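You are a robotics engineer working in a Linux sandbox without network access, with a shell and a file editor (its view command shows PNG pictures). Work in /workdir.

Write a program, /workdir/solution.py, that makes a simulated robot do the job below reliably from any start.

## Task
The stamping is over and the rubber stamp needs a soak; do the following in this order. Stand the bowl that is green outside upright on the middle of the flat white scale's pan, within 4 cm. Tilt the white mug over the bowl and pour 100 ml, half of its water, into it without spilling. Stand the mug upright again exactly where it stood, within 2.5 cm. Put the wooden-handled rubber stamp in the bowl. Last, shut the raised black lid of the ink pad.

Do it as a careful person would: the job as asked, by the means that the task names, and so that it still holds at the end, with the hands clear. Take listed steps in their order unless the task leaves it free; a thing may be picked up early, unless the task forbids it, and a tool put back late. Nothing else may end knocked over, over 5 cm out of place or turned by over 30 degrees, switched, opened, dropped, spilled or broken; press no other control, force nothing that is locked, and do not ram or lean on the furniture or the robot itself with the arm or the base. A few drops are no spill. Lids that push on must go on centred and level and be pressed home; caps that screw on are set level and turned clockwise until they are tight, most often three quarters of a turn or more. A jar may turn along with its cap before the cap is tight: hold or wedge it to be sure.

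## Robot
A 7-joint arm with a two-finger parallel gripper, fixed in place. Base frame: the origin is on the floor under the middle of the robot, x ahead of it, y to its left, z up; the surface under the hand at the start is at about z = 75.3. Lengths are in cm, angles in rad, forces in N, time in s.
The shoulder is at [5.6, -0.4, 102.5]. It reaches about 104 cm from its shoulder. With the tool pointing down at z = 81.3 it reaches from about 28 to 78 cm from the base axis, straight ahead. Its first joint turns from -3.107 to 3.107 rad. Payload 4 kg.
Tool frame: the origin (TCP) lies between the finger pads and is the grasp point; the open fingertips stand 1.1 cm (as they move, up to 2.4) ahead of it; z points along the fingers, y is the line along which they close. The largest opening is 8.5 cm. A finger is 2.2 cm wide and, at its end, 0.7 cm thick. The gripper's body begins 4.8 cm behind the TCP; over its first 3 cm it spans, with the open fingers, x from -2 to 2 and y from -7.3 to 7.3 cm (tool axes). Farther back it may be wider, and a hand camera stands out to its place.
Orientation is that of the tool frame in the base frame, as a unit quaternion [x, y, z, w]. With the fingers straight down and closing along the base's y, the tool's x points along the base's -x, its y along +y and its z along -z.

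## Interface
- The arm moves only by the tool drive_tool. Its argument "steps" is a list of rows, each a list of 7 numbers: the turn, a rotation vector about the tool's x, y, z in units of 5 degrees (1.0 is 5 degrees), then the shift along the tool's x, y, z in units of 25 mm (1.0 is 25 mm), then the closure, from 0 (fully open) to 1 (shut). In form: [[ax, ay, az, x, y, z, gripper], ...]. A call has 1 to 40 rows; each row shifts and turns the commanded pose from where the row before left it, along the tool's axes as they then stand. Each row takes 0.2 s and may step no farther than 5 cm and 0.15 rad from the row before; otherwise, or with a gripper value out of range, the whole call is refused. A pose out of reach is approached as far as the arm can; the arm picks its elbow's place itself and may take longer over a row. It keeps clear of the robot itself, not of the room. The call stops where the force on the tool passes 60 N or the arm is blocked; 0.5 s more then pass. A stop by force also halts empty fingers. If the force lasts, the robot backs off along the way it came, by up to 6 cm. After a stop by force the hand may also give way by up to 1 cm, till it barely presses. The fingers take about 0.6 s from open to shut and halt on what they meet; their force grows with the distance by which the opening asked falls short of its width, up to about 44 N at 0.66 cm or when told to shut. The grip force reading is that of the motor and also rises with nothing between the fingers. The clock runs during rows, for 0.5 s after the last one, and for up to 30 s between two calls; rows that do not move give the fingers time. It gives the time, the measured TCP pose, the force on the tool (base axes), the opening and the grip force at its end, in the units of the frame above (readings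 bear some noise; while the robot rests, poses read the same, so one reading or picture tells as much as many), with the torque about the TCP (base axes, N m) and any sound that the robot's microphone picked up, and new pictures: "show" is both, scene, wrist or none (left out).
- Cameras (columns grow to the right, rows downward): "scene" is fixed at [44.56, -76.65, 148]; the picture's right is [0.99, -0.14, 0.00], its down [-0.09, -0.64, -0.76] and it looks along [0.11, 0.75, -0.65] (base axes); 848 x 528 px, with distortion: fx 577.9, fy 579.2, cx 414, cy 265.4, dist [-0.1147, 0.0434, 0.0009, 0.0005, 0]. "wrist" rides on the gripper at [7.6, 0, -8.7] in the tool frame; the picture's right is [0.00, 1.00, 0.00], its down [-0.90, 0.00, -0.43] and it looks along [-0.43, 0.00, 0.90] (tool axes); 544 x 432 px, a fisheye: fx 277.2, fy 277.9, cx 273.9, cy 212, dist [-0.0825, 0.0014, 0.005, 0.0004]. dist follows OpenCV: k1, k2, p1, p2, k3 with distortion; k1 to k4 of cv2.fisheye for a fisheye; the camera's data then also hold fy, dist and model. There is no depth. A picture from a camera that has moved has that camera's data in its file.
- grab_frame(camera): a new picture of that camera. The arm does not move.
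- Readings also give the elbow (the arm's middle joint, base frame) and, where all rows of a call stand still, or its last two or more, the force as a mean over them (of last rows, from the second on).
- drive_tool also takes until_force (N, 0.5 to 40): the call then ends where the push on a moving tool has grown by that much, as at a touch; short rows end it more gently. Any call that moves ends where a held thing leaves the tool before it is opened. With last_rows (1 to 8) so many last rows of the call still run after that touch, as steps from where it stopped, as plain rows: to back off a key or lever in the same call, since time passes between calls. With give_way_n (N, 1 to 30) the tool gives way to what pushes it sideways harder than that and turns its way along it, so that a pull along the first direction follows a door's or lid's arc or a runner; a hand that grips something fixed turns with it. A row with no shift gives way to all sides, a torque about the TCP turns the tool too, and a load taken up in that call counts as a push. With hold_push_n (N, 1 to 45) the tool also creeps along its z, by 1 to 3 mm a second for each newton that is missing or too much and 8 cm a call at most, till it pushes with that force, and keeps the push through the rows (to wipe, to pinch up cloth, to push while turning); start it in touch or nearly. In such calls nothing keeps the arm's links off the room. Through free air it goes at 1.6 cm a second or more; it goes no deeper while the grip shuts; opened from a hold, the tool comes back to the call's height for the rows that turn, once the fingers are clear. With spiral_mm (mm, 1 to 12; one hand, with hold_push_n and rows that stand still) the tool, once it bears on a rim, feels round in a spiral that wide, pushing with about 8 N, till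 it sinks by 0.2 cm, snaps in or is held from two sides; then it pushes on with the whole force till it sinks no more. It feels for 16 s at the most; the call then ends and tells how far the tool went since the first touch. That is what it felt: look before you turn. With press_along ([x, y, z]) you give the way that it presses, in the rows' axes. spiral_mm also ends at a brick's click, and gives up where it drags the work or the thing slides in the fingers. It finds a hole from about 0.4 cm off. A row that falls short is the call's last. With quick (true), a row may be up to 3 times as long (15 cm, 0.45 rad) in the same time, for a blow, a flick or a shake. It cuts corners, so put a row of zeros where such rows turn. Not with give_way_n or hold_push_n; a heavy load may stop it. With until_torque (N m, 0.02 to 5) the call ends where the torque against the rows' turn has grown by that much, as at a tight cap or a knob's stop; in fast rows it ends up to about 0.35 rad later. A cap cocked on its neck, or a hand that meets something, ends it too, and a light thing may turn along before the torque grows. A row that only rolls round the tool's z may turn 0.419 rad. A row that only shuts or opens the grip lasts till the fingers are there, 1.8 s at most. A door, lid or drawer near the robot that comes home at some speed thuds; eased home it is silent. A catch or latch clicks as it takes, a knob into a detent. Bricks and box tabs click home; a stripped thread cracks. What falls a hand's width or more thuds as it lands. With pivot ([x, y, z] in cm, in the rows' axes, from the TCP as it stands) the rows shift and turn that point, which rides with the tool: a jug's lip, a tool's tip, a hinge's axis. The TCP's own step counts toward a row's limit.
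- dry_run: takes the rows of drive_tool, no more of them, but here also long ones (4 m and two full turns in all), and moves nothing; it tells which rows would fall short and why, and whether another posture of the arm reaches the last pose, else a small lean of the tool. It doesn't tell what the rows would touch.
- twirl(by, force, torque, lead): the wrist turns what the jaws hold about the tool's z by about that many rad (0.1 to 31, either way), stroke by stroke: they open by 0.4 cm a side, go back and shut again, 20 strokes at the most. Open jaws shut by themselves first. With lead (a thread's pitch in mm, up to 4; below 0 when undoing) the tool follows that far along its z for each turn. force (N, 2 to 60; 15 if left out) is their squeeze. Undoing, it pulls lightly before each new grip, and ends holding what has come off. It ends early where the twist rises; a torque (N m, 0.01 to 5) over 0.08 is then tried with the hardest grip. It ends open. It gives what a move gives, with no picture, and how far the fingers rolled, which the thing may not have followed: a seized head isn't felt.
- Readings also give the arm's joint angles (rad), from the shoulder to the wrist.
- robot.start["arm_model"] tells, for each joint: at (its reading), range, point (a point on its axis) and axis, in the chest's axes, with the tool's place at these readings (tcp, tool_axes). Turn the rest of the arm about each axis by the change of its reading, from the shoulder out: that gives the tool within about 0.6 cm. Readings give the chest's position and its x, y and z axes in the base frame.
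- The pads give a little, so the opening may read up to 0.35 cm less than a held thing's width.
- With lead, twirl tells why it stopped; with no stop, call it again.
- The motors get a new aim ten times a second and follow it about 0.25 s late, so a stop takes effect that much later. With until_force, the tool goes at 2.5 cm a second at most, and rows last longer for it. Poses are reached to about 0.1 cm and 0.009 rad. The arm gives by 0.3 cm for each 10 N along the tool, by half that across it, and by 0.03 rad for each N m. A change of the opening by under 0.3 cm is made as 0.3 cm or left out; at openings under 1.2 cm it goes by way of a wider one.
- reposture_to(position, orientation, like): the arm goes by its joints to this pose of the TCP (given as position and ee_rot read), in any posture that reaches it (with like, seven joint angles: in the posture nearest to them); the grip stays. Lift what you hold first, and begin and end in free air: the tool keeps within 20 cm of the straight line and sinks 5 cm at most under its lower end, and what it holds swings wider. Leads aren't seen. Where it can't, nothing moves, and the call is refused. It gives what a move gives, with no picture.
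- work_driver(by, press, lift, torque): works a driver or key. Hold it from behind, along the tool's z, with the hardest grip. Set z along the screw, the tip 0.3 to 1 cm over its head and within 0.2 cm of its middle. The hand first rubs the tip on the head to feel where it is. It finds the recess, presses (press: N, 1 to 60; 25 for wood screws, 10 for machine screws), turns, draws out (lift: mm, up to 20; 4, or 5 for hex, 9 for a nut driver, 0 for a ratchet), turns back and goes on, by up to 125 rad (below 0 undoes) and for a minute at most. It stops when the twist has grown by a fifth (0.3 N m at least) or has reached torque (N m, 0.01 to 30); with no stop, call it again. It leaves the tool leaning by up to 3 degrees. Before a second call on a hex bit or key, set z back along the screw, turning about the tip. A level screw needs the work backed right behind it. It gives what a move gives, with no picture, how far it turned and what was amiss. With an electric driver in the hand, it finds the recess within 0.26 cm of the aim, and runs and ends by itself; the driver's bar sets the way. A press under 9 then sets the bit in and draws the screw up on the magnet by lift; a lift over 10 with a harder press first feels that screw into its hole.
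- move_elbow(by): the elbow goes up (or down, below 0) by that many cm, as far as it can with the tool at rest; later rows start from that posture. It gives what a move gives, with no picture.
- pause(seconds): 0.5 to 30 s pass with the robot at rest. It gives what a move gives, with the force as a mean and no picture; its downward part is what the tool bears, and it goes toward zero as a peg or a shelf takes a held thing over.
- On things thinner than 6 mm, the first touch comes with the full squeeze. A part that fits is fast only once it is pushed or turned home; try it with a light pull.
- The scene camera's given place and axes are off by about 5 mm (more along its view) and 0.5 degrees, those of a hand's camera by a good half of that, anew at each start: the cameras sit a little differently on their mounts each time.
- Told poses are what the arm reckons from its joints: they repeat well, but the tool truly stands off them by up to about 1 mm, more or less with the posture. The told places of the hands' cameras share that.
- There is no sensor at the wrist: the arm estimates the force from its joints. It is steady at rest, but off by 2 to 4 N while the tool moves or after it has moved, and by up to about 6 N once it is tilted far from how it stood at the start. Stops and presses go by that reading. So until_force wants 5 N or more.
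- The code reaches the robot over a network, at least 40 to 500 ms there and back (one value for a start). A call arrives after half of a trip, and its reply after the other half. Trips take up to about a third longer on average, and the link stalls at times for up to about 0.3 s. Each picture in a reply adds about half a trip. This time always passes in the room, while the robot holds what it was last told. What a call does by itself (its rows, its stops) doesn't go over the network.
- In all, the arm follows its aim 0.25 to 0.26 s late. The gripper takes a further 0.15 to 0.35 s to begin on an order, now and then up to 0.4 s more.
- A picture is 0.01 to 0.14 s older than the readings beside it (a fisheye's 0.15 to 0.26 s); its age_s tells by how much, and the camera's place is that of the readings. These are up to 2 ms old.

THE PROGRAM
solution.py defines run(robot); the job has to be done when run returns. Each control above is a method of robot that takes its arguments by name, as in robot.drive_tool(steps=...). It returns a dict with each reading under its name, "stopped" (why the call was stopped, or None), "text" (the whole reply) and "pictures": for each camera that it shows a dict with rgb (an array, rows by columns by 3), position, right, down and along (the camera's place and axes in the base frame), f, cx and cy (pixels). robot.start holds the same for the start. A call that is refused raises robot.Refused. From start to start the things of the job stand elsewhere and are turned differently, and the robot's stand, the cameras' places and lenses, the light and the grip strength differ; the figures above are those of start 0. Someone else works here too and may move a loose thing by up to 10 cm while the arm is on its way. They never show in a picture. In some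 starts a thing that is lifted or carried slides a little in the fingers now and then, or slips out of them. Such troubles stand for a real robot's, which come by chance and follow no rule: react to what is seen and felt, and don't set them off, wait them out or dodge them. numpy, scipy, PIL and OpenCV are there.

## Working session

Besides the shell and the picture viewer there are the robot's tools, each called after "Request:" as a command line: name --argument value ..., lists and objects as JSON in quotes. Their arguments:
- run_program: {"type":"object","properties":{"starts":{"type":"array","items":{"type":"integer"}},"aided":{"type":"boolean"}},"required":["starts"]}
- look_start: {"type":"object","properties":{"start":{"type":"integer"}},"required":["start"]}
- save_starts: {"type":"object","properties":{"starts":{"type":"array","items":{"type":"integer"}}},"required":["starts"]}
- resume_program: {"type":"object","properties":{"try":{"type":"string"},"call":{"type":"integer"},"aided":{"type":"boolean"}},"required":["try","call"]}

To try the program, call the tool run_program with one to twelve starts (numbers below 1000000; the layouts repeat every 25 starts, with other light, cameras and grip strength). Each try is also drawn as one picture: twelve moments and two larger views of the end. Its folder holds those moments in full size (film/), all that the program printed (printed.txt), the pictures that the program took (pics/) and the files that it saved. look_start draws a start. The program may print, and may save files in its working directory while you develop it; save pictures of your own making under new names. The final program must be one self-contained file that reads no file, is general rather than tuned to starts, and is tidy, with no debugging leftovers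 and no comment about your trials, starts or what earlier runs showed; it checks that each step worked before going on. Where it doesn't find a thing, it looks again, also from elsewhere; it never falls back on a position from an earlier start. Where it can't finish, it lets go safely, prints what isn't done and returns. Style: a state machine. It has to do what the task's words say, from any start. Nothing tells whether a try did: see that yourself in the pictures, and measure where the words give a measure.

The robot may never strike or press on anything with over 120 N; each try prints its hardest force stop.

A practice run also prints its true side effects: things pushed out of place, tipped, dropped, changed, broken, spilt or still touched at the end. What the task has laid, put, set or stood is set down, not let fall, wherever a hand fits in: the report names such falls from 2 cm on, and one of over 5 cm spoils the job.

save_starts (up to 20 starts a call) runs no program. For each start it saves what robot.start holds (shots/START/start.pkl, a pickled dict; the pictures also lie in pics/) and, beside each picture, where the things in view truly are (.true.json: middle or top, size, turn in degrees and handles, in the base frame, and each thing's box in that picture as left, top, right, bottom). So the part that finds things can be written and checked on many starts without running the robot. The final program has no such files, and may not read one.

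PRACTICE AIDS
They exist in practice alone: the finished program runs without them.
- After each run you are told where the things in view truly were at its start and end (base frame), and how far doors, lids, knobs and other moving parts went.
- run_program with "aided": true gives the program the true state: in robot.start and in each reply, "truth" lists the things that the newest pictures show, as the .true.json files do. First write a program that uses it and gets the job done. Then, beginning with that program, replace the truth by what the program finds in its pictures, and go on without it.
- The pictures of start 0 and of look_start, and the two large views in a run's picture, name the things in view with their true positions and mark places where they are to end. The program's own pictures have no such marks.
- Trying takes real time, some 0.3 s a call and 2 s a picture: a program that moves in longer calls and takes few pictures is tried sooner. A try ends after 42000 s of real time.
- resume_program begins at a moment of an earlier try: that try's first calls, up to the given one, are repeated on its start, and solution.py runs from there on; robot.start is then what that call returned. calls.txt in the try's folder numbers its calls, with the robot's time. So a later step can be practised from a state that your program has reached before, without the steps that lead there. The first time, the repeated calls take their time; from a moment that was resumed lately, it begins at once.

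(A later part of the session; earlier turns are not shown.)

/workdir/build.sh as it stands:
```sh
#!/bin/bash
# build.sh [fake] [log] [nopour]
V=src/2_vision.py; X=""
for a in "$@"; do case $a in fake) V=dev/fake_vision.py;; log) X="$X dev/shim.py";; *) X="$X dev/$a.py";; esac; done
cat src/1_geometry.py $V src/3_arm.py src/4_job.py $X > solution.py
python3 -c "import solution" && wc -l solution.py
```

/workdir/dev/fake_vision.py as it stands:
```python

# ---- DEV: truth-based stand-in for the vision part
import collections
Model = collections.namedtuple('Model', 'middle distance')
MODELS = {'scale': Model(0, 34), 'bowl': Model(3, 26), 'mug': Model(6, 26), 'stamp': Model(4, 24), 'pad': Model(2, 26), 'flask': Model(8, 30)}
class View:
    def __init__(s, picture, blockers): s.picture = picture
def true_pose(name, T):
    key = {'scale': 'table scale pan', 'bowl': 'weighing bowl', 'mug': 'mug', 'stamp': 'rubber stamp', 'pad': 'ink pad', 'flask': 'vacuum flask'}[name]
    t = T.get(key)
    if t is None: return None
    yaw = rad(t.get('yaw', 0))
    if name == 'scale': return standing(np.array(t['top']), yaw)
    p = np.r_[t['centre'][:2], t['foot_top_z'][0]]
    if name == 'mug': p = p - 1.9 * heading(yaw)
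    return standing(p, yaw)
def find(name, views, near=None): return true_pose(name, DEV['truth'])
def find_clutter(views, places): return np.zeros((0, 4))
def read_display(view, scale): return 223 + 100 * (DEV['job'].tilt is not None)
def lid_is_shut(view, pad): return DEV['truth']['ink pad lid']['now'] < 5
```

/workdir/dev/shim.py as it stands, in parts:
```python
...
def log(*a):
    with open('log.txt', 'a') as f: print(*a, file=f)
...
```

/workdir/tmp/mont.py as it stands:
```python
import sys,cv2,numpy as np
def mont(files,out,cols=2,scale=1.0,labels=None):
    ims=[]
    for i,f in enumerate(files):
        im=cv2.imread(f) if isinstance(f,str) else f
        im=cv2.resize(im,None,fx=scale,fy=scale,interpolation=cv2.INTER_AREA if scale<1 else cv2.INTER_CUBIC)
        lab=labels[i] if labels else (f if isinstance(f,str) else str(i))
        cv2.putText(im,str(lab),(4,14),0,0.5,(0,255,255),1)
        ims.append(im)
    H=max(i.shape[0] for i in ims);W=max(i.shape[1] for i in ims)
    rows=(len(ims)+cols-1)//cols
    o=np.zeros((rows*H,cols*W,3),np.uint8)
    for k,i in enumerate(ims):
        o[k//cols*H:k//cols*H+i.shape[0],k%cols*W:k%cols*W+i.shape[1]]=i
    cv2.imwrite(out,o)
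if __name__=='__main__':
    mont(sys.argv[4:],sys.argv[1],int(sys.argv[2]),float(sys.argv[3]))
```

Request:
run_program --starts '[200,201,203,205,206,207,208,212,213,218,220,222]' --aided true

```text
start 200: the program ran to its end; ended at 170 s after 134 calls; force stops 0; side effects: none; picture: runs/009_start200/film.png
truly, at the start (base frame, cm): weighing bowl middle [77.0, 5.0, 77.5], turned 180.0 degrees; table scale pan top [83.0, -24.7, 76.8], turned 0.0 degrees; mug middle [62.1, -4.4, 79.7], turned 5.0 degrees; rubber stamp middle [65.8, -36.9, 78.9], turned 164.0 degrees; ink pad lid middle [50.4, -27.9, 79.6], turned to 100.0 degrees (shut 0.0, open 180.0); flask cup middle [33.0, -57.0, 94.2], turned 180.0 degrees; sponge middle [38.0, -2.0, 76.6]; ink pad middle [50.8, -33.1, 75.8], turned 4.0 degrees; vacuum flask middle [33.0, -57.0, 85.4], turned 180.0 degrees; batch card middle [50.5, -13.5, 75.1], turned -2.0 degrees
truly, at the end (base frame, cm): weighing bowl middle [83.8, -25.1, 79.3], turned -173.0 degrees; table scale pan top [83.0, -24.7, 76.8], turned 0.0 degrees; mug middle [63.2, -4.3, 79.7], turned -3.0 degrees; rubber stamp middle [83.8, -25.1, 81.8], turned -180.0 degrees; ink pad lid middle [50.7, -33.1, 77.2], turned to -0.0 degrees (shut 0.0, open 180.0); lid middle [66.0, -16.0, 78.6], turned -172.0 degrees; sample box middle [66.0, -16.0, 76.9], turned -172.0 degrees; batch card middle [50.5, -13.5, 75.1], turned -2.0 degrees; ink pad middle [50.8, -33.1, 75.8], turned 4.0 degrees; fitted cord lock slider middle [83.7, -2.1, 75.3], slid to -0.0 (shut 0.0, open 0.3); fitted cord lock slider middle [85.7, -7.6, 75.3], slid to -0.0 (shut 0.0, open 0.3); table scale middle [83.0, -26.5, 75.9], turned 0.0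 degrees; finished cord lock middle [84.5, -2.5, 75.3], turned -115.0 degrees; finished cord lock middle [86.5, -7.5, 75.3], turned -80.0 degrees; sponge middle [38.0, -2.0, 76.6]; marker pen middle [42.8, 8.0, 75.9], turned 105.0 degrees
truly, parts that move: ink pad lid turns from 0 (shut) to 180 (open) degrees: 100 at the start, -0 to 100 on the way, -0 at the end; table scale tare button slides from 0 (shut) to 2 (open) mm: -0 at the start, -0 to -0 on the way, -0 at the end; fitted cord lock slider slides from 0 (shut) to 3 (open) mm: -0 at the start, -0 to -0 on the way, -0 at the end
Done; the scale showed 100 ml.

start 201: the program ran to its end; ended at 179 s after 132 calls; force stops 0; side effects: none; picture: runs/009_start201/film.png
truly, at the start (base frame, cm): weighing bowl middle [72.0, 5.0, 77.5], turned 180.0 degrees; table scale pan top [78.0, -24.7, 76.8], turned 0.0 degrees; mug middle [56.2, 2.0, 79.7], turned 180.0 degrees; rubber stamp middle [55.7, -53.9, 78.9], turned 22.0 degrees; ink pad lid middle [45.4, -27.9, 79.6], turned to 100.0 degrees (shut 0.0, open 180.0); flask cup middle [28.0, -57.0, 94.2], turned 180.0 degrees; vacuum flask middle [28.0, -57.0, 85.4], turned 180.0 degrees; ink pad middle [45.7, -33.2, 75.8], turned 4.0 degrees
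truly, at the end (base frame, cm): weighing bowl middle [78.3, -24.2, 79.3], turned 148.0 degrees; table scale pan top [78.0, -24.7, 76.8], turned 0.0 degrees; mug middle [56.3, 1.9, 79.7], turned 179.0 degrees; rubber stamp middle [78.3, -24.3, 81.8], turned 30.0 degrees; ink pad lid middle [45.7, -33.1, 77.2], turned to -0.0 degrees (shut 0.0, open 180.0); lid middle [61.0, -16.0, 78.6], turned -172.0 degrees; sample box middle [61.0, -16.0, 76.9], turned -172.0 degrees; batch card middle [45.5, -13.5, 75.1], turned -2.0 degrees; fitted cord lock slider middle [78.7, -2.2, 75.3], slid to -0.0 (shut 0.0, open 0.3); finished cord lock middle [79.5, -2.5, 75.3], turned -115.0 degrees; fitted cord lock slider middle [80.7, -7.7, 75.3], slid to -0.0 (shut 0.0, open 0.3); finished cord lock middle [81.5, -7.5, 75.3], turned -80.0 degrees; sponge middle [33.0, -2.0, 76.6]; table scale middle [78.0, -26.5, 75.9], turned 0.0 degrees; marker pen middle [37.8, 8.0, 75.9], turned 105.0 degrees; ink pad middle [45.7, -33.2, 75.8], turned 4.0 degrees
truly, parts that move: ink pad lid turns from 0 (shut) to 180 (open) degrees: 100 at the start, -0 to 100 on the way, -0 at the end; table scale tare button slides from 0 (shut) to 2 (open) mm: -0 at the start, -0 to -0 on the way, -0 at the end; fitted cord lock slider slides from 0 (shut) to 3 (open) mm: -0 at the start, -0 to -0 on the way, -0 at the end
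Done; the scale showed 100 ml.

start 203: the program ran to its end; ended at 189 s after 132 calls; force stops 0; side effects: none; picture: runs/009_start203/film.png
truly, at the start (base frame, cm): weighing bowl middle [77.0, 0.0, 77.5], turned 180.0 degrees; table scale pan top [83.0, -29.7, 76.8], turned 0.0 degrees; mug middle [61.2, -3.0, 79.7], turned 180.0 degrees; rubber stamp middle [47.7, -52.5, 78.9], turned -173.0 degrees; ink pad lid middle [50.4, -32.9, 79.6], turned to 100.0 degrees (shut 0.0, open 180.0); flask cup middle [33.0, -62.0, 94.2], turned 180.0 degrees; vacuum flask middle [33.0, -62.0, 85.4], turned 180.0 degrees
truly, at the end (base frame, cm): weighing bowl middle [83.6, -29.5, 79.3], turned 133.0 degrees; table scale pan top [83.0, -29.7, 76.8], turned 0.0 degrees; mug middle [61.2, -3.0, 79.7], turned 179.0 degrees; rubber stamp middle [83.6, -29.6, 81.8], turned 180.0 degrees; ink pad lid middle [50.7, -38.1, 77.2], turned to -0.0 degrees (shut 0.0, open 180.0); lid middle [66.0, -21.0, 78.6], turned -172.0 degrees; sample box middle [66.0, -21.0, 76.9], turned -172.0 degrees; batch card middle [50.5, -18.5, 75.1], turned -2.0 degrees; fitted cord lock slider middle [83.7, -7.2, 75.3], slid to -0.0 (shut 0.0, open 0.3); finished cord lock middle [84.5, -7.5, 75.3], turned -115.0 degrees; fitted cord lock slider middle [85.7, -12.7, 75.3], slid to -0.0 (shut 0.0, open 0.3); finished cord lock middle [86.5, -12.5, 75.3], turned -80.0 degrees; sponge middle [38.0, -7.0, 76.6]; marker pen middle [42.8, 3.0, 75.9], turned 105.0 degrees; table scale middle [83.0, -31.5, 75.9], turned 0.0 degrees; ink pad middle [50.7, -38.2, 75.8], turned 4.0 degrees
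truly, parts that move: ink pad lid turns from 0 (shut) to 180 (open) degrees: 100 at the start, -0 to 100 on the way, -0 at the end; table scale tare button slides from 0 (shut) to 2 (open) mm: -0 at the start, -0 to -0 on the way, -0 at the end; fitted cord lock slider slides from 0 (shut) to 3 (open) mm: -0 at the start, -0 to -0 on the way, -0 at the end
Done; the scale showed 100 ml.

start 205: the program ran to its end; ended at 170 s after 132 calls; force stops 0; side effects: none; picture: runs/009_start205/film.png
truly, at the start (base frame, cm): weighing bowl middle [90.0, 8.0, 77.5], turned 90.0 degrees; table scale pan top [60.3, 2.0, 76.8], turned -90.0 degrees; mug middle [87.0, 23.8, 79.7], turned 90.0 degrees; rubber stamp middle [36.6, 1.9, 78.9], turned 88.0 degrees; ink pad lid middle [57.1, 34.6, 79.6], turned to 100.0 degrees (shut 0.0, open 180.0); table scale tare button middle [49.9, -3.5, 76.9], slid to -0.0 (shut 0.0, open 0.2); table scale middle [58.5, 2.0, 75.9], turned -90.0 degrees; ink pad middle [51.8, 34.3, 75.8], turned -86.0 degrees; lid middle [69.0, 19.0, 78.6], turned 98.0 degrees; sample box middle [69.0, 19.0, 76.9], turned 98.0 degrees; flask cup middle [28.0, 52.0, 94.2], turned 90.0 degrees
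truly, at the end (base frame, cm): weighing bowl middle [60.8, 2.6, 79.3], turned 102.0 degrees; mug middle [87.1, 24.2, 79.7], turned 89.0 degrees; rubber stamp middle [60.8, 2.6, 81.8], turned 90.0 degrees; ink pad lid middle [52.0, 34.3, 77.2], turned to -0.0 degrees (shut 0.0, open 180.0); lid middle [69.0, 19.0, 78.6], turned 98.0 degrees; sample box middle [69.0, 19.0, 76.9], turned 98.0 degrees; table scale middle [58.5, 2.0, 75.9], turned -90.0 degrees; table scale tare button middle [49.9, -3.5, 76.9], slid to -0.0 (shut 0.0, open 0.2); fitted cord lock slider middle [77.4, -0.7, 75.3], slid to -0.0 (shut 0.0, open 0.3); finished cord lock middle [77.5, -1.5, 75.3], turned -170.0 degrees; fitted cord lock slider middle [82.9, 1.3, 75.3], slid to -0.0 (shut 0.0, open 0.3); lid middle [71.5, -13.0, 78.1], turned 95.0 degrees; finished cord lock middle [82.5, 0.5, 75.3], turned 155.0 degrees; finished cord lock middle [76.5, -7.0, 75.3], turned 50.0 degrees; finished cord lock middle [81.0, -5.0, 75.3], turned 110.0 degrees; spring tub middle [71.5, -13.0, 76.6], turned 95.0 degrees
truly, parts that move: ink pad lid turns from 0 (shut) to 180 (open) degrees: 100 at the start, -0 to 100 on the way, -0 at the end; table scale tare button slides from 0 (shut) to 2 (open) mm: -0 at the start, -0 to -0 on the way, -0 at the end; fitted cord lock slider slides from 0 (shut) to 3 (open) mm: -0 at the start, -0 to -0 on the way, -0 at the end
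Done; the scale showed 100 ml.

start 206: the program ran to its end; ended at 172 s after 132 calls; force stops 0; side effects: none; picture: runs/009_start206/film.png
truly, at the start (base frame, cm): weighing bowl middle [72.0, 5.0, 77.5], turned 180.0 degrees; table scale pan top [78.0, -24.7, 76.8], turned 0.0 degrees; mug middle [51.5, -3.7, 79.7], turned 173.0 degrees; rubber stamp middle [58.3, -26.2, 78.9], turned 38.0 degrees; ink pad lid middle [45.4, -27.9, 79.6], turned to 100.0 degrees (shut 0.0, open 180.0); marker pen middle [37.8, 8.0, 75.9], turned 105.0 degrees; marker cap middle [32.8, 6.6, 75.9], turned 105.0 degrees; sponge middle [33.0, -2.0, 76.6]; batch card middle [45.5, -13.5, 75.1], turned -2.0 degrees; lid middle [61.0, -16.0, 78.6], turned -172.0 degrees; sample box middle [61.0, -16.0, 76.9], turned -172.0 degrees
truly, at the end (base frame, cm): weighing bowl middle [78.7, -24.4, 79.3], turned 161.0 degrees; table scale pan top [78.0, -24.7, 76.8], turned 0.0 degrees; mug middle [51.7, -3.7, 79.7], turned 173.0 degrees; rubber stamp middle [78.6, -24.4, 81.8], turned 30.0 degrees; ink pad lid middle [45.8, -33.1, 77.2], turned to -0.0 degrees (shut 0.0, open 180.0); lid middle [61.0, -16.0, 78.6], turned -172.0 degrees; batch card middle [45.5, -13.5, 75.1], turned -2.0 degrees; ink pad middle [45.8, -33.1, 75.8], turned 4.0 degrees; sponge middle [33.0, -2.0, 76.6]; fitted cord lock slider middle [78.7, -2.1, 75.3], slid to -0.0 (shut 0.0, open 0.3); fitted cord lock slider middle [80.7, -7.6, 75.3], slid to -0.0 (shut 0.0, open 0.3); finished cord lock middle [79.5, -2.5, 75.3], turned -115.0 degrees; table scale middle [78.0, -26.5, 75.9], turned 0.0 degrees; marker pen middle [37.8, 8.0, 75.9], turned 105.0 degrees; finished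 cord lock middle [81.5, -7.5, 75.3], turned -80.0 degrees; marker cap middle [32.8, 6.6, 75.9], turned 105.0 degrees
truly, parts that move: ink pad lid turns from 0 (shut) to 180 (open) degrees: 100 at the start, -0 to 100 on the way, -0 at the end; fitted cord lock slider slides from 0 (shut) to 3 (open) mm: -0 at the start, -0 to -0 on the way, -0 at the end; table scale tare button slides from 0 (shut) to 2 (open) mm: -0 at the start, -0 to -0 on the way, -0 at the end
Done; the scale showed 100 ml.

start 207: the program ran to its end; ended at 167 s after 134 calls; force stops 0; side effects: none; picture: runs/009_start207/film.png
truly, at the start (base frame, cm): weighing bowl middle [82.0, 5.0, 77.5], turned 180.0 degrees; table scale pan top [88.0, -24.7, 76.8], turned 0.0 degrees; mug middle [66.2, -4.8, 79.7], turned 5.0 degrees; rubber stamp middle [53.3, -42.9, 78.9], turned 20.0 degrees; ink pad lid middle [55.4, -27.9, 79.6], turned to 100.0 degrees (shut 0.0, open 180.0); flask cup middle [38.0, -57.0, 94.2], turned 180.0 degrees; vacuum flask middle [38.0, -57.0, 85.4], turned 180.0 degrees
truly, at the end (base frame, cm): weighing bowl middle [88.9, -24.8, 79.3], turned -171.0 degrees; table scale pan top [88.0, -24.7, 76.8], turned 0.0 degrees; mug middle [66.1, -4.8, 79.7], turned 9.0 degrees; rubber stamp middle [88.9, -24.8, 81.8], turned 17.0 degrees; ink pad lid middle [55.7, -33.1, 77.2], turned to -0.0 degrees (shut 0.0, open 180.0); lid middle [71.0, -16.0, 78.6], turned -172.0 degrees; sample box middle [71.0, -16.0, 76.9], turned -172.0 degrees; batch card middle [55.5, -13.5, 75.1], turned -2.0 degrees; ink pad middle [55.7, -33.2, 75.8], turned 4.0 degrees; sponge middle [43.0, -2.0, 76.6]; table scale middle [88.0, -26.5, 75.9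], turned 0.0 degrees; fitted cord lock slider middle [88.7, -2.2, 75.3], slid to -0.0 (shut 0.0, open 0.3); fitted cord lock slider middle [90.7, -7.7, 75.3], slid to -0.0 (shut 0.0, open 0.3); finished cord lock middle [89.5, -2.5, 75.3], turned -115.0 degrees; finished cord lock middle [91.5, -7.5, 75.3], turned -80.0 degrees; marker pen middle [47.8, 8.0, 75.9], turned 105.0 degrees
truly, parts that move: ink pad lid turns from 0 (shut) to 180 (open) degrees: 100 at the start, -0 to 100 on the way, -0 at the end; table scale tare button slides from 0 (shut) to 2 (open) mm: -0 at the start, -0 to -0 on the way, -0 at the end; fitted cord lock slider slides from 0 (shut) to 3 (open) mm: -0 at the start, -0 to -0 on the way, -0 at the end
Done; the scale showed 100 ml.

start 208: the program ran to its end; ended at 167 s after 136 calls; force stops 0; side effects: none; picture: runs/009_start208/film.png
truly, at the start (base frame, cm): weighing bowl middle [58.0, -50.9, 77.5], turned 135.0 degrees; table scale pan top [41.2, -76.2, 76.8], turned -45.0 degrees; mug middle [44.7, -41.9, 79.7], turned 135.0 degrees; rubber stamp middle [25.0, -73.4, 78.9], turned -126.0 degrees; ink pad lid middle [15.9, -55.4, 79.6], turned to 100.0 degrees (shut 0.0, open 180.0); marker pen middle [35.9, -24.6, 75.9], turned 60.0 degrees; marker cap middle [31.4, -22.1, 75.9], turned 60.0 degrees; sponge middle [25.5, -28.3, 76.6]; batch card middle [26.2, -45.3, 75.1], turned -47.0 degrees
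truly, at the end (base frame, cm): weighing bowl middle [41.3, -76.9, 79.3], turned 139.0 degrees; table scale pan top [41.2, -76.2, 76.8], turned -45.0 degrees; mug middle [44.7, -41.9, 79.7], turned 135.0 degrees; rubber stamp middle [41.3, -76.9, 81.8], turned -106.0 degrees; ink pad lid middle [12.5, -59.3, 77.2], turned to -0.0 degrees (shut 0.0, open 180.0); lid middle [35.4, -58.0, 78.6], turned 143.0 degrees; sample box middle [35.4, -58.0, 76.9], turned 143.0 degrees; batch card middle [26.2, -45.3, 75.1], turned -47.0 degrees; fitted cord lock slider middle [57.7, -60.7, 75.3], slid to -0.0 (shut 0.0, open 0.3); finished cord lock middle [58.0, -61.5, 75.3], turned -160.0 degrees; fitted cord lock slider middle [55.2, -66.0, 75.3], slid to -0.0 (shut 0.0, open 0.3); finished cord lock middle [55.9, -66.5, 75.3], turned -125.0 degrees; sponge middle [25.5, -28.3, 76.6]; table scale middle [40.0, -77.4, 75.9], turned -45.0 degrees; marker pen middle [35.9, -24.6, 75.9], turned 60.0 degrees; ink pad middle [12.5, -59.3, 75.8], turned -41.0 degrees
truly, parts that move: ink pad lid turns from 0 (shut) to 180 (open) degrees: 100 at the start, -0 to 100 on the way, -0 at the end; fitted cord lock slider slides from 0 (shut) to 3 (open) mm: -0 at the start, -0 to -0 on the way, -0 at the end; table scale tare button slides from 0 (shut) to 2 (open) mm: -0 at the start, -0 to -0 on the way, -0 at the end
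Done; the scale showed 100 ml.

start 212: the program ran to its end; ended at 188 s after 140 calls; force stops 0; side effects: none; picture: runs/009_start212/film.png
truly, at the start (base frame, cm): weighing bowl middle [90.0, 8.0, 77.5], turned 90.0 degrees; table scale pan top [60.3, 2.0, 76.8], turned -90.0 degrees; mug middle [81.3, 29.4, 79.7], turned 94.0 degrees; rubber stamp middle [42.1, 0.3, 78.9], turned -178.0 degrees; ink pad lid middle [57.1, 34.6, 79.6], turned to 100.0 degrees (shut 0.0, open 180.0); parts scoop middle [51.0, -42.0, 76.6], turned -98.0 degrees; table scale tare button middle [49.9, -3.5, 76.9], slid to -0.0 (shut 0.0, open 0.2); lid middle [71.5, -13.0, 78.1], turned 95.0 degrees; table scale middle [58.5, 2.0, 75.9], turned -90.0 degrees; finished cord lock middle [76.5, -7.0, 75.3], turned 50.0 degrees; fitted cord lock slider middle [77.1, -7.5, 75.3], slid to -0.0 (shut 0.0, open 0.3)
truly, at the end (base frame, cm): weighing bowl middle [60.9, 2.0, 79.3], turned 79.0 degrees; table scale pan top [60.3, 2.0, 76.8], turned -90.0 degrees; mug middle [81.3, 29.2, 79.7], turned 93.0 degrees; rubber stamp middle [60.9, 2.0, 81.8], turned 165.0 degrees; ink pad lid middle [51.9, 34.3, 77.2], turned to -0.0 degrees (shut 0.0, open 180.0); lid middle [69.0, 19.0, 78.6], turned 98.0 degrees; table scale middle [58.5, 2.0, 75.9], turned -90.0 degrees; table scale tare button middle [49.9, -3.5, 76.9], slid to -0.0 (shut 0.0, open 0.2); fitted cord lock slider middle [77.4, -0.7, 75.3], slid to -0.0 (shut 0.0, open 0.3); finished cord lock middle [77.5, -1.5, 75.3], turned -170.0 degrees; ink pad middle [51.9, 34.3, 75.8], turned -86.0 degrees; lid middle [71.5, -13.0, 78.1], turned 95.0 degrees; fitted cord lock slider middle [82.9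, 1.3, 75.3], slid to -0.0 (shut 0.0, open 0.3); finished cord lock middle [82.5, 0.5, 75.3], turned 155.0 degrees; finished cord lock middle [76.5, -7.0, 75.3], turned 50.0 degrees; batch card middle [71.5, 34.5, 75.1], turned -92.0 degrees
truly, parts that move: ink pad lid turns from 0 (shut) to 180 (open) degrees: 100 at the start, -0 to 100 on the way, -0 at the end; table scale tare button slides from 0 (shut) to 2 (open) mm: -0 at the start, -0 to -0 on the way, -0 at the end; fitted cord lock slider slides from 0 (shut) to 3 (open) mm: -0 at the start, -0 to -0 on the way, -0 at the end
Done; the scale showed 100 ml.

start 213: the program ran to its end; ended at 267 s after 157 calls; force stops 0; side effects: spilled 6 ml or g; something was spilt; picture: runs/009_start213/film.png
truly, at the start (base frame, cm): weighing bowl middle [90.0, 8.0, 77.5], turned 90.0 degrees; table scale pan top [60.3, 2.0, 76.8], turned -90.0 degrees; mug middle [87.0, 23.8, 79.7], turned 90.0 degrees; rubber stamp middle [33.0, 7.2, 78.9], turned 19.0 degrees; ink pad lid middle [57.1, 34.6, 79.6], turned to 100.0 degrees (shut 0.0, open 180.0); table scale tare button middle [49.9, -3.5, 76.9], slid to -0.0 (shut 0.0, open 0.2); table scale middle [58.5, 2.0, 75.9], turned -90.0 degrees; lid middle [71.5, -13.0, 78.1], turned 95.0 degrees
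truly, at the end (base frame, cm): weighing bowl middle [60.7, 2.4, 79.3], turned 103.0 degrees; mug middle [87.0, 24.4, 79.7], turned 91.0 degrees; rubber stamp middle [60.7, 2.3, 81.8], turned 15.0 degrees; ink pad lid middle [51.9, 34.3, 77.2], turned to -0.0 degrees (shut 0.0, open 180.0); lid middle [69.0, 19.0, 78.6], turned 98.0 degrees; sample box middle [69.0, 19.0, 76.9], turned 98.0 degrees; table scale middle [58.5, 2.0, 75.9], turned -90.0 degrees; table scale tare button middle [49.9, -3.5, 76.9], slid to -0.0 (shut 0.0, open 0.2); fitted cord lock slider middle [77.4, -0.7, 75.3], slid to -0.0 (shut 0.0, open 0.3); finished cord lock middle [77.5, -1.5, 75.3], turned -170.0 degrees; fitted cord lock slider middle [82.9, 1.3, 75.3], slid to -0.0 (shut 0.0, open 0.3); finished cord lock middle [82.5, 0.5, 75.3], turned 155.0 degrees; lid middle [71.5, -13.0, 78.1], turned 95.0 degrees; finished cord lock middle [76.5, -7.0, 75.3], turned 50.0 degrees; finished cord lock middle [81.0, -5.0, 75.3], turned 110.0 degrees; fitted cord lock slider middle [81.8, -4.7, 75.3], slid to -0.0 (shut 0.0, open 0.3)
truly, parts that move: ink pad lid turns from 0 (shut) to 180 (open) degrees: 100 at the start, -0 to 100 on the way, -0 at the end; table scale tare button slides from 0 (shut) to 2 (open) mm: -0 at the start, -0 to -0 on the way, -0 at the end; fitted cord lock slider slides from 0 (shut) to 3 (open) mm: -0 at the start, -0 to -0 on the way, -0 at the end
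weigh: the mug has slipped out of the fingers
Done; the scale showed 100 ml.

start 218: the program ran to its end; ended at 171 s after 136 calls; force stops 0; side effects: none; picture: runs/009_start218/film.png
truly, at the start (base frame, cm): weighing bowl middle [77.0, 5.0, 77.5], turned 180.0 degrees; table scale pan top [83.0, -24.7, 76.8], turned 0.0 degrees; mug middle [61.2, 2.0, 79.7], turned 180.0 degrees; rubber stamp middle [48.4, -24.0, 78.9], turned -13.0 degrees; ink pad lid middle [50.4, -27.9, 79.6], turned to 100.0 degrees (shut 0.0, open 180.0); marker pen middle [42.8, 8.0, 75.9], turned 105.0 degrees; marker cap middle [37.8, 6.6, 75.9], turned 105.0 degrees; sponge middle [38.0, -2.0, 76.6]
truly, at the end (base frame, cm): weighing bowl middle [83.3, -25.2, 79.3], turned -178.0 degrees; table scale pan top [83.0, -24.7, 76.8], turned 0.0 degrees; mug middle [61.7, 1.5, 79.7], turned -180.0 degrees; rubber stamp middle [83.2, -25.1, 81.8], turned 45.0 degrees; ink pad lid middle [50.7, -33.1, 77.2], turned to -0.0 degrees (shut 0.0, open 180.0); lid middle [66.0, -16.0, 78.6], turned -172.0 degrees; sample box middle [66.0, -16.0, 76.9], turned -172.0 degrees; batch card middle [50.5, -13.5, 75.1], turned -2.0 degrees; fitted cord lock slider middle [83.7, -2.2, 75.3], slid to -0.0 (shut 0.0, open 0.3); fitted cord lock slider middle [85.7, -7.7, 75.3], slid to -0.0 (shut 0.0, open 0.3); finished cord lock middle [84.5, -2.5, 75.3], turned -115.0 degrees; finished cord lock middle [86.5, -7.5, 75.3], turned -80.0 degrees; table scale middle [83.0, -26.5, 75.9], turned 0.0 degrees; sponge middle [38.0, -2.0, 76.6]; ink pad middle [50.7, -33.2, 75.8], turned 4.0 degrees; marker pen middle [42.8, 8.0, 75.9], turned 105.0 degrees
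truly, parts that move: ink pad lid turns from 0 (shut) to 180 (open) degrees: 100 at the start, -0 to 100 on the way, -0 at the end; fitted cord lock slider slides from 0 (shut) to 3 (open) mm: -0 at the start, -0 to -0 on the way, -0 at the end; table scale tare button slides from 0 (shut) to 2 (open) mm: -0 at the start, -0 to -0 on the way, -0 at the end
Done; the scale showed 100 ml.

start 220: the program ran to its end; ended at 212 s after 133 calls; force stops 0; side effects: none; picture: runs/009_start220/film.png
truly, at the start (base frame, cm): weighing bowl middle [72.0, 0.0, 77.5], turned 180.0 degrees; table scale pan top [78.0, -29.7, 76.8], turned 0.0 degrees; mug middle [52.7, -9.2, 79.7], turned 173.0 degrees; rubber stamp middle [58.3, -60.2, 78.9], turned -170.0 degrees; ink pad lid middle [45.4, -32.9, 79.6], turned to 100.0 degrees (shut 0.0, open 180.0); marker pen middle [37.8, 3.0, 75.9], turned 105.0 degrees; marker cap middle [32.8, 1.6, 75.9], turned 105.0 degrees; sponge middle [33.0, -7.0, 76.6]
truly, at the end (base frame, cm): weighing bowl middle [78.5, -29.4, 79.3], turned 148.0 degrees; table scale pan top [78.0, -29.7, 76.8], turned 0.0 degrees; mug middle [52.9, -9.3, 79.7], turned 175.0 degrees; rubber stamp middle [78.5, -29.4, 81.8], turned -165.0 degrees; ink pad lid middle [45.7, -38.1, 77.2], turned to -0.0 degrees (shut 0.0, open 180.0); lid middle [61.0, -21.0, 78.6], turned -172.0 degrees; sample box middle [61.0, -21.0, 76.9], turned -172.0 degrees; batch card middle [45.5, -18.5, 75.1], turned -2.0 degrees; fitted cord lock slider middle [78.7, -7.2, 75.3], slid to -0.0 (shut 0.0, open 0.3); ink pad middle [45.7, -38.1, 75.8], turned 4.0 degrees; sponge middle [33.0, -7.0, 76.6]; fitted cord lock slider middle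 [80.7, -12.7, 75.3], slid to -0.0 (shut 0.0, open 0.3); finished cord lock middle [79.5, -7.5, 75.3], turned -115.0 degrees; finished cord lock middle [81.5, -12.5, 75.3], turned -80.0 degrees; table scale middle [78.0, -31.5, 75.9], turned 0.0 degrees; marker pen middle [37.8, 3.0, 75.9], turned 105.0 degrees
truly, parts that move: ink pad lid turns from 0 (shut) to 180 (open) degrees: 100 at the start, -0 to 100 on the way, -0 at the end; fitted cord lock slider slides from 0 (shut) to 3 (open) mm: -0 at the start, -0 to -0 on the way, -0 at the end; table scale tare button slides from 0 (shut) to 2 (open) mm: -0 at the start, -0 to -0 on the way, -0 at the end
Done; the scale showed 100 ml.

start 222: the program ran to its end; ended at 182 s after 132 calls; force stops 0; side effects: none; picture: runs/009_start222/film.png
truly, at the start (base frame, cm): weighing bowl middle [77.0, 5.0, 77.5], turned 180.0 degrees; table scale pan top [83.0, -24.7, 76.8], turned 0.0 degrees; mug middle [60.4, -3.4, 79.7], turned -175.0 degrees; rubber stamp middle [69.6, -56.5, 78.9], turned 173.0 degrees; ink pad lid middle [50.4, -27.9, 79.6], turned to 100.0 degrees (shut 0.0, open 180.0); flask cup middle [33.0, -57.0, 94.2], turned 180.0 degrees; ink pad middle [50.8, -33.1, 75.8], turned 4.0 degrees; vacuum flask middle [33.0, -57.0, 85.4], turned 180.0 degrees; batch card middle [50.5, -13.5, 75.1], turned -2.0 degrees; sponge middle [38.0, -2.0, 76.6]; lid middle [66.0, -16.0, 78.6], turned -172.0 degrees
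truly, at the end (base frame, cm): weighing bowl middle [83.2, -25.2, 79.3], turned -178.0 degrees; table scale pan top [83.0, -24.7, 76.8], turned 0.0 degrees; mug middle [60.5, -3.4, 79.7], turned -174.0 degrees; rubber stamp middle [83.2, -25.2, 81.8], turned 180.0 degrees; ink pad lid middle [50.8, -33.0, 77.2], turned to -0.0 degrees (shut 0.0, open 180.0); lid middle [66.0, -16.0, 78.6], turned -172.0 degrees; sample box middle [66.0, -16.0, 76.9], turned -172.0 degrees; batch card middle [50.5, -13.5, 75.1], turned -2.0 degrees; fitted cord lock slider middle [83.7, -2.1, 75.3], slid to -0.0 (shut 0.0, open 0.3); fitted cord lock slider middle [85.7, -7.6, 75.3], slid to -0.0 (shut 0.0, open 0.3); ink pad middle [50.8, -33.1, 75.8], turned 4.0 degrees; finished cord lock middle [84.5, -2.5, 75.3], turned -115.0 degrees; table scale middle [83.0, -26.5, 75.9], turned 0.0 degrees; finished cord lock middle [86.5, -7.5, 75.3], turned -80.0 degrees; sponge middle [38.0, -2.0, 76.6]; marker pen middle [42.8, 8.0, 75.9], turned 105.0 degrees
truly, parts that move: ink pad lid turns from 0 (shut) to 180 (open) degrees: 100 at the start, -0 to 100 on the way, -0 at the end; table scale tare button slides from 0 (shut) to 2 (open) mm: -0 at the start, -0 to -0 on the way, -0 at the end; fitted cord lock slider slides from 0 (shut) to 3 (open) mm: -0 at the start, -0 to -0 on the way, -0 at the end
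Done; the scale showed 100 ml.
```

```bash
cd /workdir
cat > dev/an.py <<'E'
import json,sys,glob,numpy as np
from scipy.spatial.transform import Rotation as Rot
def calls(run): return [json.loads(l) for l in open(run+'/calls.jsonl')]
def tool(c):
    T=np.eye(4);T[:3,:3]=Rot.from_quat(c['ee_rot']).as_matrix();T[:3,3]=c['position'];return T
KEY={'scale':'table scale pan','bowl':'weighing bowl','mug':'mug','stamp':'rubber stamp','pad':'ink pad','flask':'vacuum flask'}
E
python3 - <<'E'
import sys;sys.path.insert(0,'dev')
from an import *
C=calls('runs/009_start213')
for c in C:
    if c['state'] in('pick_mug','weigh','recover','check_mug') and c['n']<70 and c['call']!='dry_run':
        t=(c['truth'] or {}).get('mug')
        print(c['n'],c['call'],c['state'],c['rows'],c['time'],c['position'],c['grip_width'],c['ft_force'],(c['text'] or '')[:330] if c['stopped'] else '',t and (t['centre'],t['yaw'],t['tilt']))
print()
for r in sorted(glob.glob('runs/009_*')):
    out=[]
    for c in calls(r):
        if c['held'] and c['pics']==['wrist'] and KEY[c['held']] in c['truth']:
            t=c['truth'][KEY[c['held']]];P=tool(c)@np.linalg.inv(np.array(c['grip']))
            off={'bowl':[0,0,2.5],'mug':[1.9,0,4.75],'stamp':[0,0,3.9]}[c['held']]
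            d=np.array(t['centre'])-(P[:3,:3]@off+P[:3,3]);dy=(t['yaw']-np.degrees(np.arctan2(P[1,0],P[0,0]))+180)%360-180
            out.append('%s %s y%d t%d'%(c['held'][0],np.round(tool(c)[:3,:3].T@d,1).tolist(),dy,t['tilt']))
    print(r[-3:],' | '.join(out))
E
```

```text
48 drive_tool check_mug 13 77.1 [80.45, 20.1, 94.65] 8.53 [-0.2, 1.3, -1.0]  None
49 grab_frame check_mug 0 None None None None  ([87.0, 23.8, 79.7], 90.0, 0)
50 grab_frame check_mug 0 None None None None  ([87.0, 23.8, 79.7], 90.0, 0)
52 drive_tool pick_mug 9 82.6 [83.74, 23.47, 91.41] 2.83 [0.0, 0.2, -0.9]  None
53 drive_tool pick_mug 2 84.1 [83.81, 23.5, 89.42] 2.83 [-1.3, -0.6, -0.8]  None
54 grab_frame pick_mug 0 None None None None  ([87.0, 23.8, 79.7], 90.0, 0)
55 grab_frame pick_mug 0 None None None None  ([87.0, 23.8, 79.7], 90.0, 0)
56 drive_tool pick_mug 11 88.7 [83.86, 23.42, 84.42] 2.83 [-1.6, 0.8, 0.2]  None
57 grab_frame pick_mug 0 None None None None  ([87.0, 23.8, 79.7], 90.0, 0)
58 grab_frame pick_mug 0 None None None None  ([87.0, 23.8, 79.7], 90.0, 0)
59 drive_tool pick_mug 6 93.0 [83.84, 23.41, 84.43] 0.97 [0.3, 0.5, -0.9]  None
62 drive_tool weigh 7 96.7 [83.83, 23.37, 93.45] 0.0 [-0.9, 0.5, -1.3] time: 96.7
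position: [83.83, 23.37, 93.45]
ee_rot: [0.827, 0.433, 0.318, -0.165]
ft_force: [-0.9, 0.5, -1.3]
torque: [0.31, -0.24, 0.27]
grip_width: 0.0
gripper_force: 19.2
joint angles: [-0.141, 1.131, -0.789, 0.787, 0.201, 0.836, 0.803]
elbow: [43.4, -6.0, 120.78]
joints allow a turn about the tool's z of: [4.363, -2.443]
ches None
63 drive_tool recover 2 98.1 [83.82, 23.37, 93.45] 0.0 [-1.5, 0.2, -2.6]  None
65 drive_tool check_mug 9 101.4 [80.42, 20.12, 94.62] 8.53 [-2.1, 0.3, -1.0]  None
66 grab_frame check_mug 0 None None None None  ([86.6, 24.7, 79.7], 74.0, 0)
67 grab_frame check_mug 0 None None None None  ([86.6, 24.7, 79.7], 74.0, 0)
69 drive_tool pick_mug 8 106.9 [83.08, 24.59, 91.35] 2.88 [-0.7, 1.4, -0.4]  None
Traceback (most recent call last):
  File "<stdin>", line 13, in <module>
  File "/workdir/dev/an.py", line 5, in tool
    T=np.eye(4);T[:3,:3]=Rot.from_quat(c['ee_rot']).as_matrix();T[:3,3]=c['position'];return T
                         ~~~~~~~~~~~~~^^^^^^^^^^^^^
  File "scipy/spatial/transform/_rotation.pyx", line 1012, in scipy.spatial.transform._rotation.Rotation.from_quat
  File "scipy/spatial/transform/_rotation.pyx", line 850, in scipy.spatial.transform._rotation.Rotation.__init__
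ValueError: Expected `quat` to have shape (4,) or (N, 4), got ().
```

```bash
cd /workdir && cat > dev/an.py <<'E'
import json,sys,glob,numpy as np
from scipy.spatial.transform import Rotation as Rot
def calls(run):
    C=[json.loads(l) for l in open(run+'/calls.jsonl')]
    for a,b in zip(C,C[1:]):
        for k in('position','ee_rot','grip_width','time','elbow','joint angles'):
            if b[k] is None:b[k]=a[k]
    return C
def tool(c):
    T=np.eye(4);T[:3,:3]=Rot.from_quat(c['ee_rot']).as_matrix();T[:3,3]=c['position'];return T
KEY={'scale':'table scale pan','bowl':'weighing bowl','mug':'mug','stamp':'rubber stamp','pad':'ink pad','flask':'vacuum flask'}
def slides(pat):
  for r in sorted(glob.glob(pat)):
    out=[]
    for c in calls(r):
        if c['held'] and c['pics']==['wrist'] and KEY[c['held']] in (c['truth'] or {}):
            t=c['truth'][KEY[c['held']]];P=tool(c)@np.linalg.inv(np.array(c['grip']))
            off={'bowl':[0,0,2.5],'mug':[1.9,0,4.75],'stamp':[0,0,3.9]}[c['held']]
            d=np.array(t['centre'])-(P[:3,:3]@off+P[:3,3]);dy=(t['yaw']-np.degrees(np.arctan2(P[1,0],P[0,0]))+180)%360-180
            out.append('%s %.1f,%.1f,%.1f y%d t%d'%(c['held'][0],*(tool(c)[:3,:3].T@d),dy,t['tilt']))
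    print(r[-3:],' | '.join(out))
E
python3 - <<'E'
import sys;sys.path.insert(0,'dev')
from an import *
slides('runs/009_*')
C=calls('runs/009_start213')
print(C[62]['stopped']);print(C[62]['text'][330:])
for r in sorted(glob.glob('runs/009_*')):
    C=calls(r);Q=np.array([c['joint angles'] for c in C[3:]])
    print(r[-3:],'qmin',Q.min(0).round(1).tolist(),'qmax',Q.max(0).round(1).tolist(),'dry fails',sum('row' in str(c['would fall short']) for c in C))
print(set(str(c['would fall short'])[:60] for c in C))
E
cat runs/009_start213/log.txt | grep -A1 STATE | grep STATE | cut -c1-60 | head -12
```

```text
200 b 0.7,0.4,-0.2 y4 t6 | m 0.1,-0.2,0.0 y2 t2 | m 0.0,-0.2,0.1 y2 t3 | m 0.1,-0.2,0.1 y3 t3 | s 0.0,0.0,0.1 y0 t0
201 b 0.7,-0.4,-0.1 y-6 t7 | m 0.0,0.0,0.1 y0 t1 | m 0.0,0.1,0.0 y0 t0 | m -0.0,0.0,0.0 y0 t1 | s -0.1,0.0,0.0 y0 t0
203 b 0.8,-0.3,-0.1 y-6 t7 | m -0.0,0.1,-0.1 y0 t1 | m 0.1,0.1,-0.2 y-1 t0 | m -0.1,0.0,-0.0 y-1 t1 | s 0.0,0.1,0.1 y0 t0
205 b 0.5,-0.5,0.1 y-5 t6 | m -0.1,-0.0,-0.1 y-4 t1 | m -0.1,0.1,-0.2 y-4 t1 | m -0.1,0.0,-0.1 y-3 t1 | s -0.0,0.0,-0.0 y0 t0
206 b 0.7,-0.3,0.2 y-6 t4 | m 0.1,-0.0,0.1 y0 t1 | m 0.1,0.0,0.1 y0 t1 | m 0.1,-0.1,0.0 y0 t1 | s 0.1,-0.0,0.0 y0 t1
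207 b -0.0,-0.1,1.6 y9 t1 | m -0.1,-0.1,-0.1 y4 t1 | m -0.1,-0.2,-0.1 y4 t1 | m -0.1,-0.1,-0.1 y4 t1 | s 0.1,0.0,-0.0 y1 t0
208 b 0.7,0.3,0.2 y6 t5 | m 0.0,-0.1,0.1 y0 t1 | m -0.1,-0.0,0.1 y0 t1 | m -0.1,-0.1,0.0 y0 t1 | s 0.0,0.0,-0.0 y0 t0
212 b 0.6,0.3,0.1 y4 t2 | m -0.1,0.0,-0.0 y-2 t1 | m -0.1,0.0,-0.0 y-1 t1 | m -0.1,-0.0,-0.0 y-2 t1 | s -0.0,0.1,-0.0 y0 t1
213 b 0.5,-0.4,-0.0 y-2 t3 | m -0.2,-0.3,-0.1 y0 t1 | m -0.2,-0.3,-0.1 y0 t2 | m 0.0,-0.3,0.2 y0 t3 | s -0.0,-0.1,0.3 y0 t1
218 b 0.6,0.4,-0.1 y4 t5 | m 0.1,0.2,0.0 y1 t1 | m 0.1,0.2,0.0 y1 t1 | m 0.1,0.2,0.1 y1 t1 | s 0.0,0.1,0.1 y0 t1
220 b 0.7,-0.4,-0.1 y-5 t6 | m 0.0,0.0,0.1 y1 t1 | m 0.0,0.1,0.1 y1 t1 | m 0.1,0.1,0.0 y2 t1 | s 0.1,-0.0,-0.1 y0 t0
222 b 0.6,0.4,-0.2 y4 t7 | m 0.1,0.1,0.0 y1 t1 | m 0.1,0.1,0.0 y0 t1 | m 0.0,0.1,-0.0 y0 t1 | s -0.0,-0.0,0.1 y0 t0
stopped in row 7: the held thing left the tool; the commanded pose is now the measured one
t position: [-0.01, 0.01, 102.48]
chest axes: [[1.0, 0.0, 0.0], [0.0, 1.0, 0.0], [0.0, 0.0, 1.0]]
stopped in row 7: the held thing left the tool; the commanded pose is now the measured one
200 qmin [-0.8, 0.1, -0.7, 0.9, -0.2, 0.1, -0.7] qmax [0.6, 1.1, 0.6, 2.1, 0.2, 0.9, 0.8] dry fails 0
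201 qmin [-0.9, 0.1, -0.6, 1.1, -0.2, -0.1, -0.9] qmax [0.8, 1.1, 0.7, 2.2, 0.3, 0.8, 0.4] dry fails 0
203 qmin [-1.5, 0.1, -0.6, 0.8, -0.2, -0.1, -0.6] qmax [0.4, 1.1, 0.5, 2.1, 0.2, 0.9, 0.8] dry fails 0
205 qmin [-1.0, 0.1, -1.0, 0.8, -0.3, -0.0, -0.5] qmax [0.6, 1.2, 0.1, 2.3, 0.3, 1.2, 0.9] dry fails 0
206 qmin [-1.2, 0.1, -0.5, 0.9, -0.2, 0.1, -0.9] qmax [0.4, 1.1, 0.5, 2.2, 0.4, 0.9, 0.6] dry fails 0
207 qmin [-1.4, 0.1, -0.8, 0.8, -0.2, -0.0, -0.5] qmax [0.4, 1.1, 0.3, 1.9, 0.3, 0.9, 0.9] dry fails 0
208 qmin [-1.4, 0.1, -0.6, 0.9, -0.3, -0.3, -0.4] qmax [-0.3, 1.1, 0.5, 2.1, 0.2, 1.0, 0.4] dry fails 0
212 qmin [-1.0, -0.2, -1.0, 0.9, -0.4, -0.1, -0.2] qmax [0.8, 1.2, 0.6, 2.2, 0.2, 1.3, 1.2] dry fails 0
213 qmin [-1.0, -0.2, -1.1, 0.6, -0.2, -0.0, -0.5] qmax [0.6, 1.3, 0.1, 2.4, 0.3, 1.2, 1.0] dry fails 0
218 qmin [-0.6, 0.1, -0.1, 0.8, -0.2, 0.0, -1.1] qmax [0.6, 1.1, 0.9, 2.1, 0.2, 0.9, 0.2] dry fails 0
220 qmin [-0.9, 0.1, -0.6, 0.8, -0.2, 0.1, -0.3] qmax [-0.0, 1.1, 0.3, 2.2, 0.0, 0.9, 0.8] dry fails 0
222 qmin [-0.8, 0.1, -0.6, 0.8, -0.2, -0.0, -0.7] qmax [0.6, 1.1, 0.4, 2.1, 0.2, 0.9, 0.5] dry fails 0
{'None'}
STATE survey call 0 t 0.0 q [1.99, -0.61, 1.36, 1.6, 0.6, 1.
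STATE check_bowl call 12 t 18.6 q [0.13, -0.15, -0.02, 2.06,
STATE pick_bowl call 20 t 28.6 q [0.1, 0.81, 0.02, 1.3, -0.0
STATE place_bowl call 29 t 44.0 q [0.0, 1.1, 0.03, 1.01, -0.
STATE check_bowl call 38 t 64.7 q [-0.78, 0.64, -0.63, 1.98,
STATE check_mug call 46 t 71.4 q [-0.06, 0.3, -0.12, 2.04, 0
STATE pick_mug call 50 t 77.1 q [0.2, 0.77, -0.12, 1.28, 0.1
STATE weigh call 59 t 93.0 q [-0.16, 1.24, -0.78, 0.87, 0.23
STATE recover call 62 t 96.7 q [-0.14, 1.13, -0.79, 0.79, 0.
STATE check_mug call 63 t 98.1 q [-0.14, 1.13, -0.79, 0.78, 
STATE pick_mug call 67 t 101.4 q [0.2, 0.77, -0.12, 1.29, 0.
STATE weigh call 76 t 117.3 q [-0.12, 1.18, -0.7, 1.0, 0.24,
```

```bash
cd /workdir && ls runs/009_start213/pics | tr '\n' ' ' | cut -c1-700; python3 - <<'E'
import sys;sys.path.insert(0,'tmp')
from mont import *
import cv2,numpy as np,glob
R='runs/009_start213/pics/'
fs=sorted(glob.glob(R+'*wrist.png'));print(fs[5:14])
ims=[np.clip(cv2.imread(f)*1.5,0,255).astype(np.uint8) for f in fs[8:14]]
mont(ims,'tmp/a.png',3,1.0,[f[-14:] for f in fs[8:14]])
E
```

```text
000_scene.json 000_scene.png 000_wrist.json 000_wrist.png 004_wrist.json 004_wrist.png 005_scene.json 005_scene.png 008_wrist.json 008_wrist.png 009_scene.json 009_scene.png 012_wrist.json 012_wrist.png 013_scene.json 013_scene.png 016_wrist.json 016_wrist.png 017_scene.json 017_scene.png 020_wrist.json 020_wrist.png 022_scene.json 022_scene.png 026_wrist.json 026_wrist.png 028_scene.json 028_scene.png 030_wrist.json 030_wrist.png 031_scene.json 031_scene.png 038_wrist.json 038_wrist.png 039_scene.json 039_scene.png 048_wrist.json 048_wrist.png 049_scene.json 049_scene.png 052_wrist.json 052_wrist.png 053_scene.json 053_scene.png 056_wrist.json 056_wrist.png 057_scene.json 057_scene.png 062_
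['runs/009_start213/pics/020_wrist.png', 'runs/009_start213/pics/026_wrist.png', 'runs/009_start213/pics/030_wrist.png', 'runs/009_start213/pics/038_wrist.png', 'runs/009_start213/pics/048_wrist.png', 'runs/009_start213/pics/052_wrist.png', 'runs/009_start213/pics/056_wrist.png', 'runs/009_start213/pics/062_wrist.png', 'runs/009_start213/pics/065_wrist.png']
```

View /workdir/tmp/a.png

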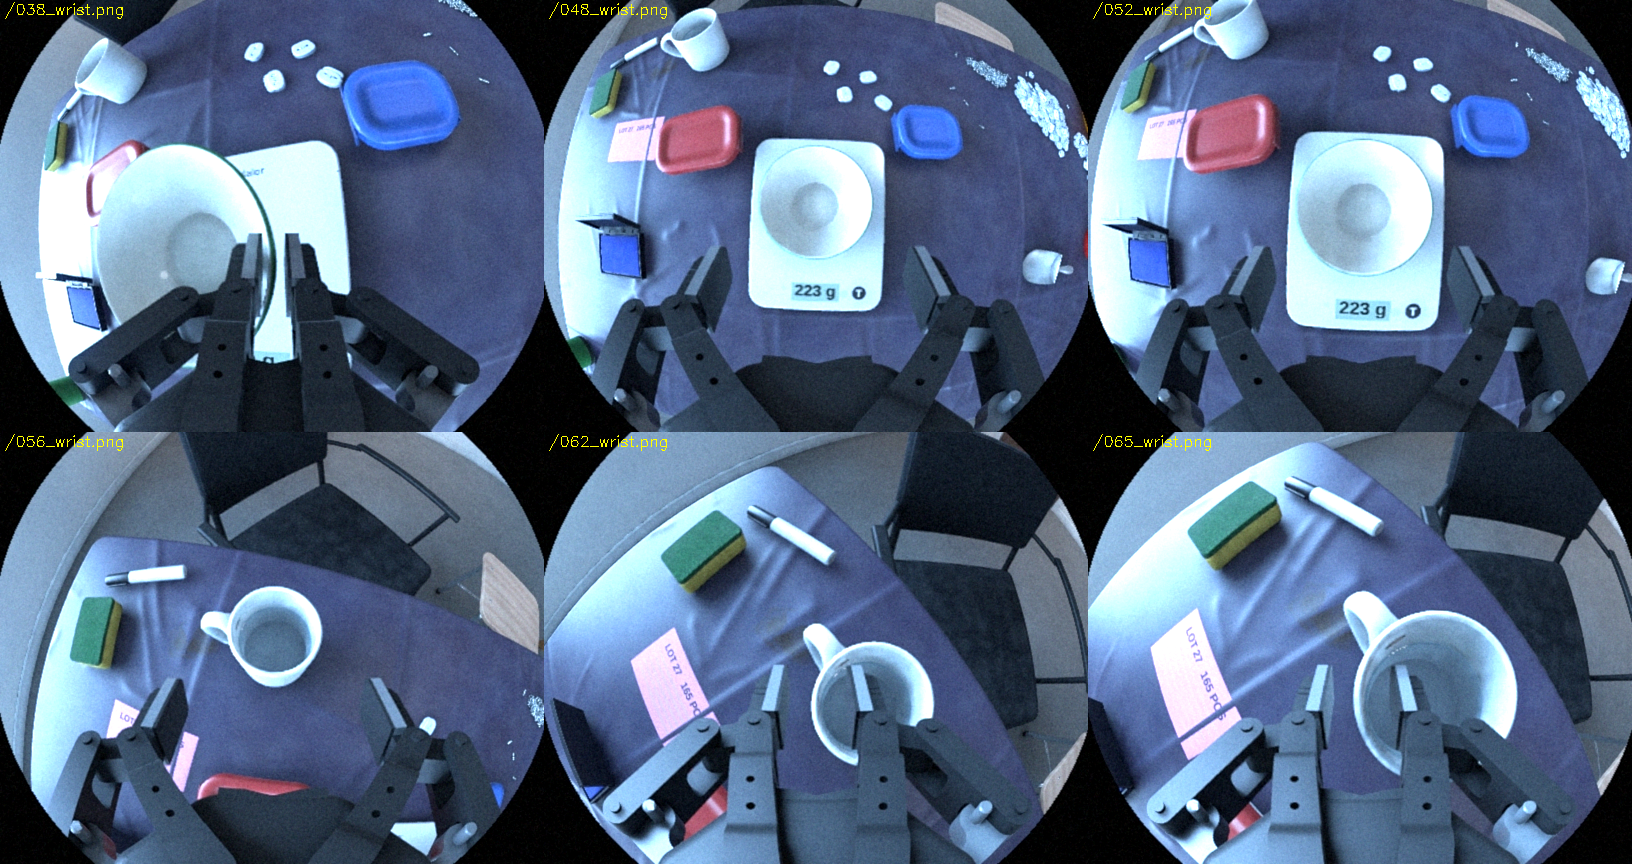

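```bash
cd /workdir && python3 - <<'E'
import sys;sys.path.insert(0,'tmp')
from mont import *
import cv2,numpy as np,glob
R='runs/009_start213/pics/'
fs=sorted(glob.glob(R+'*wrist.png'))
fs=[fs[i] for i in(14,16,17,18,20,21)]
ims=[np.clip(cv2.imread(f)*1.3,0,255).astype(np.uint8) for f in fs]
mont(ims,'tmp/a.png',3,1.0,[f[-14:] for f in fs])
E
sed -n 60,75p runs/009_start213/calls.txt | tr '\n' ';'
```

```text
60 93.5 s dry_run;61 94.3 s dry_run;62 96.7 s drive_tool;63 98.1 s drive_tool;64 98.6 s dry_run;65 101.4 s drive_tool;66 101.9 s grab_frame;67 102.7 s grab_frame;68 104.2 s dry_run;69 106.9 s drive_tool;70 108.5 s drive_tool;71 109.0 s grab_frame;72 109.7 s grab_frame;73 113.1 s drive_tool;74 113.5 s grab_frame;75 114.3 s grab_frame;
```

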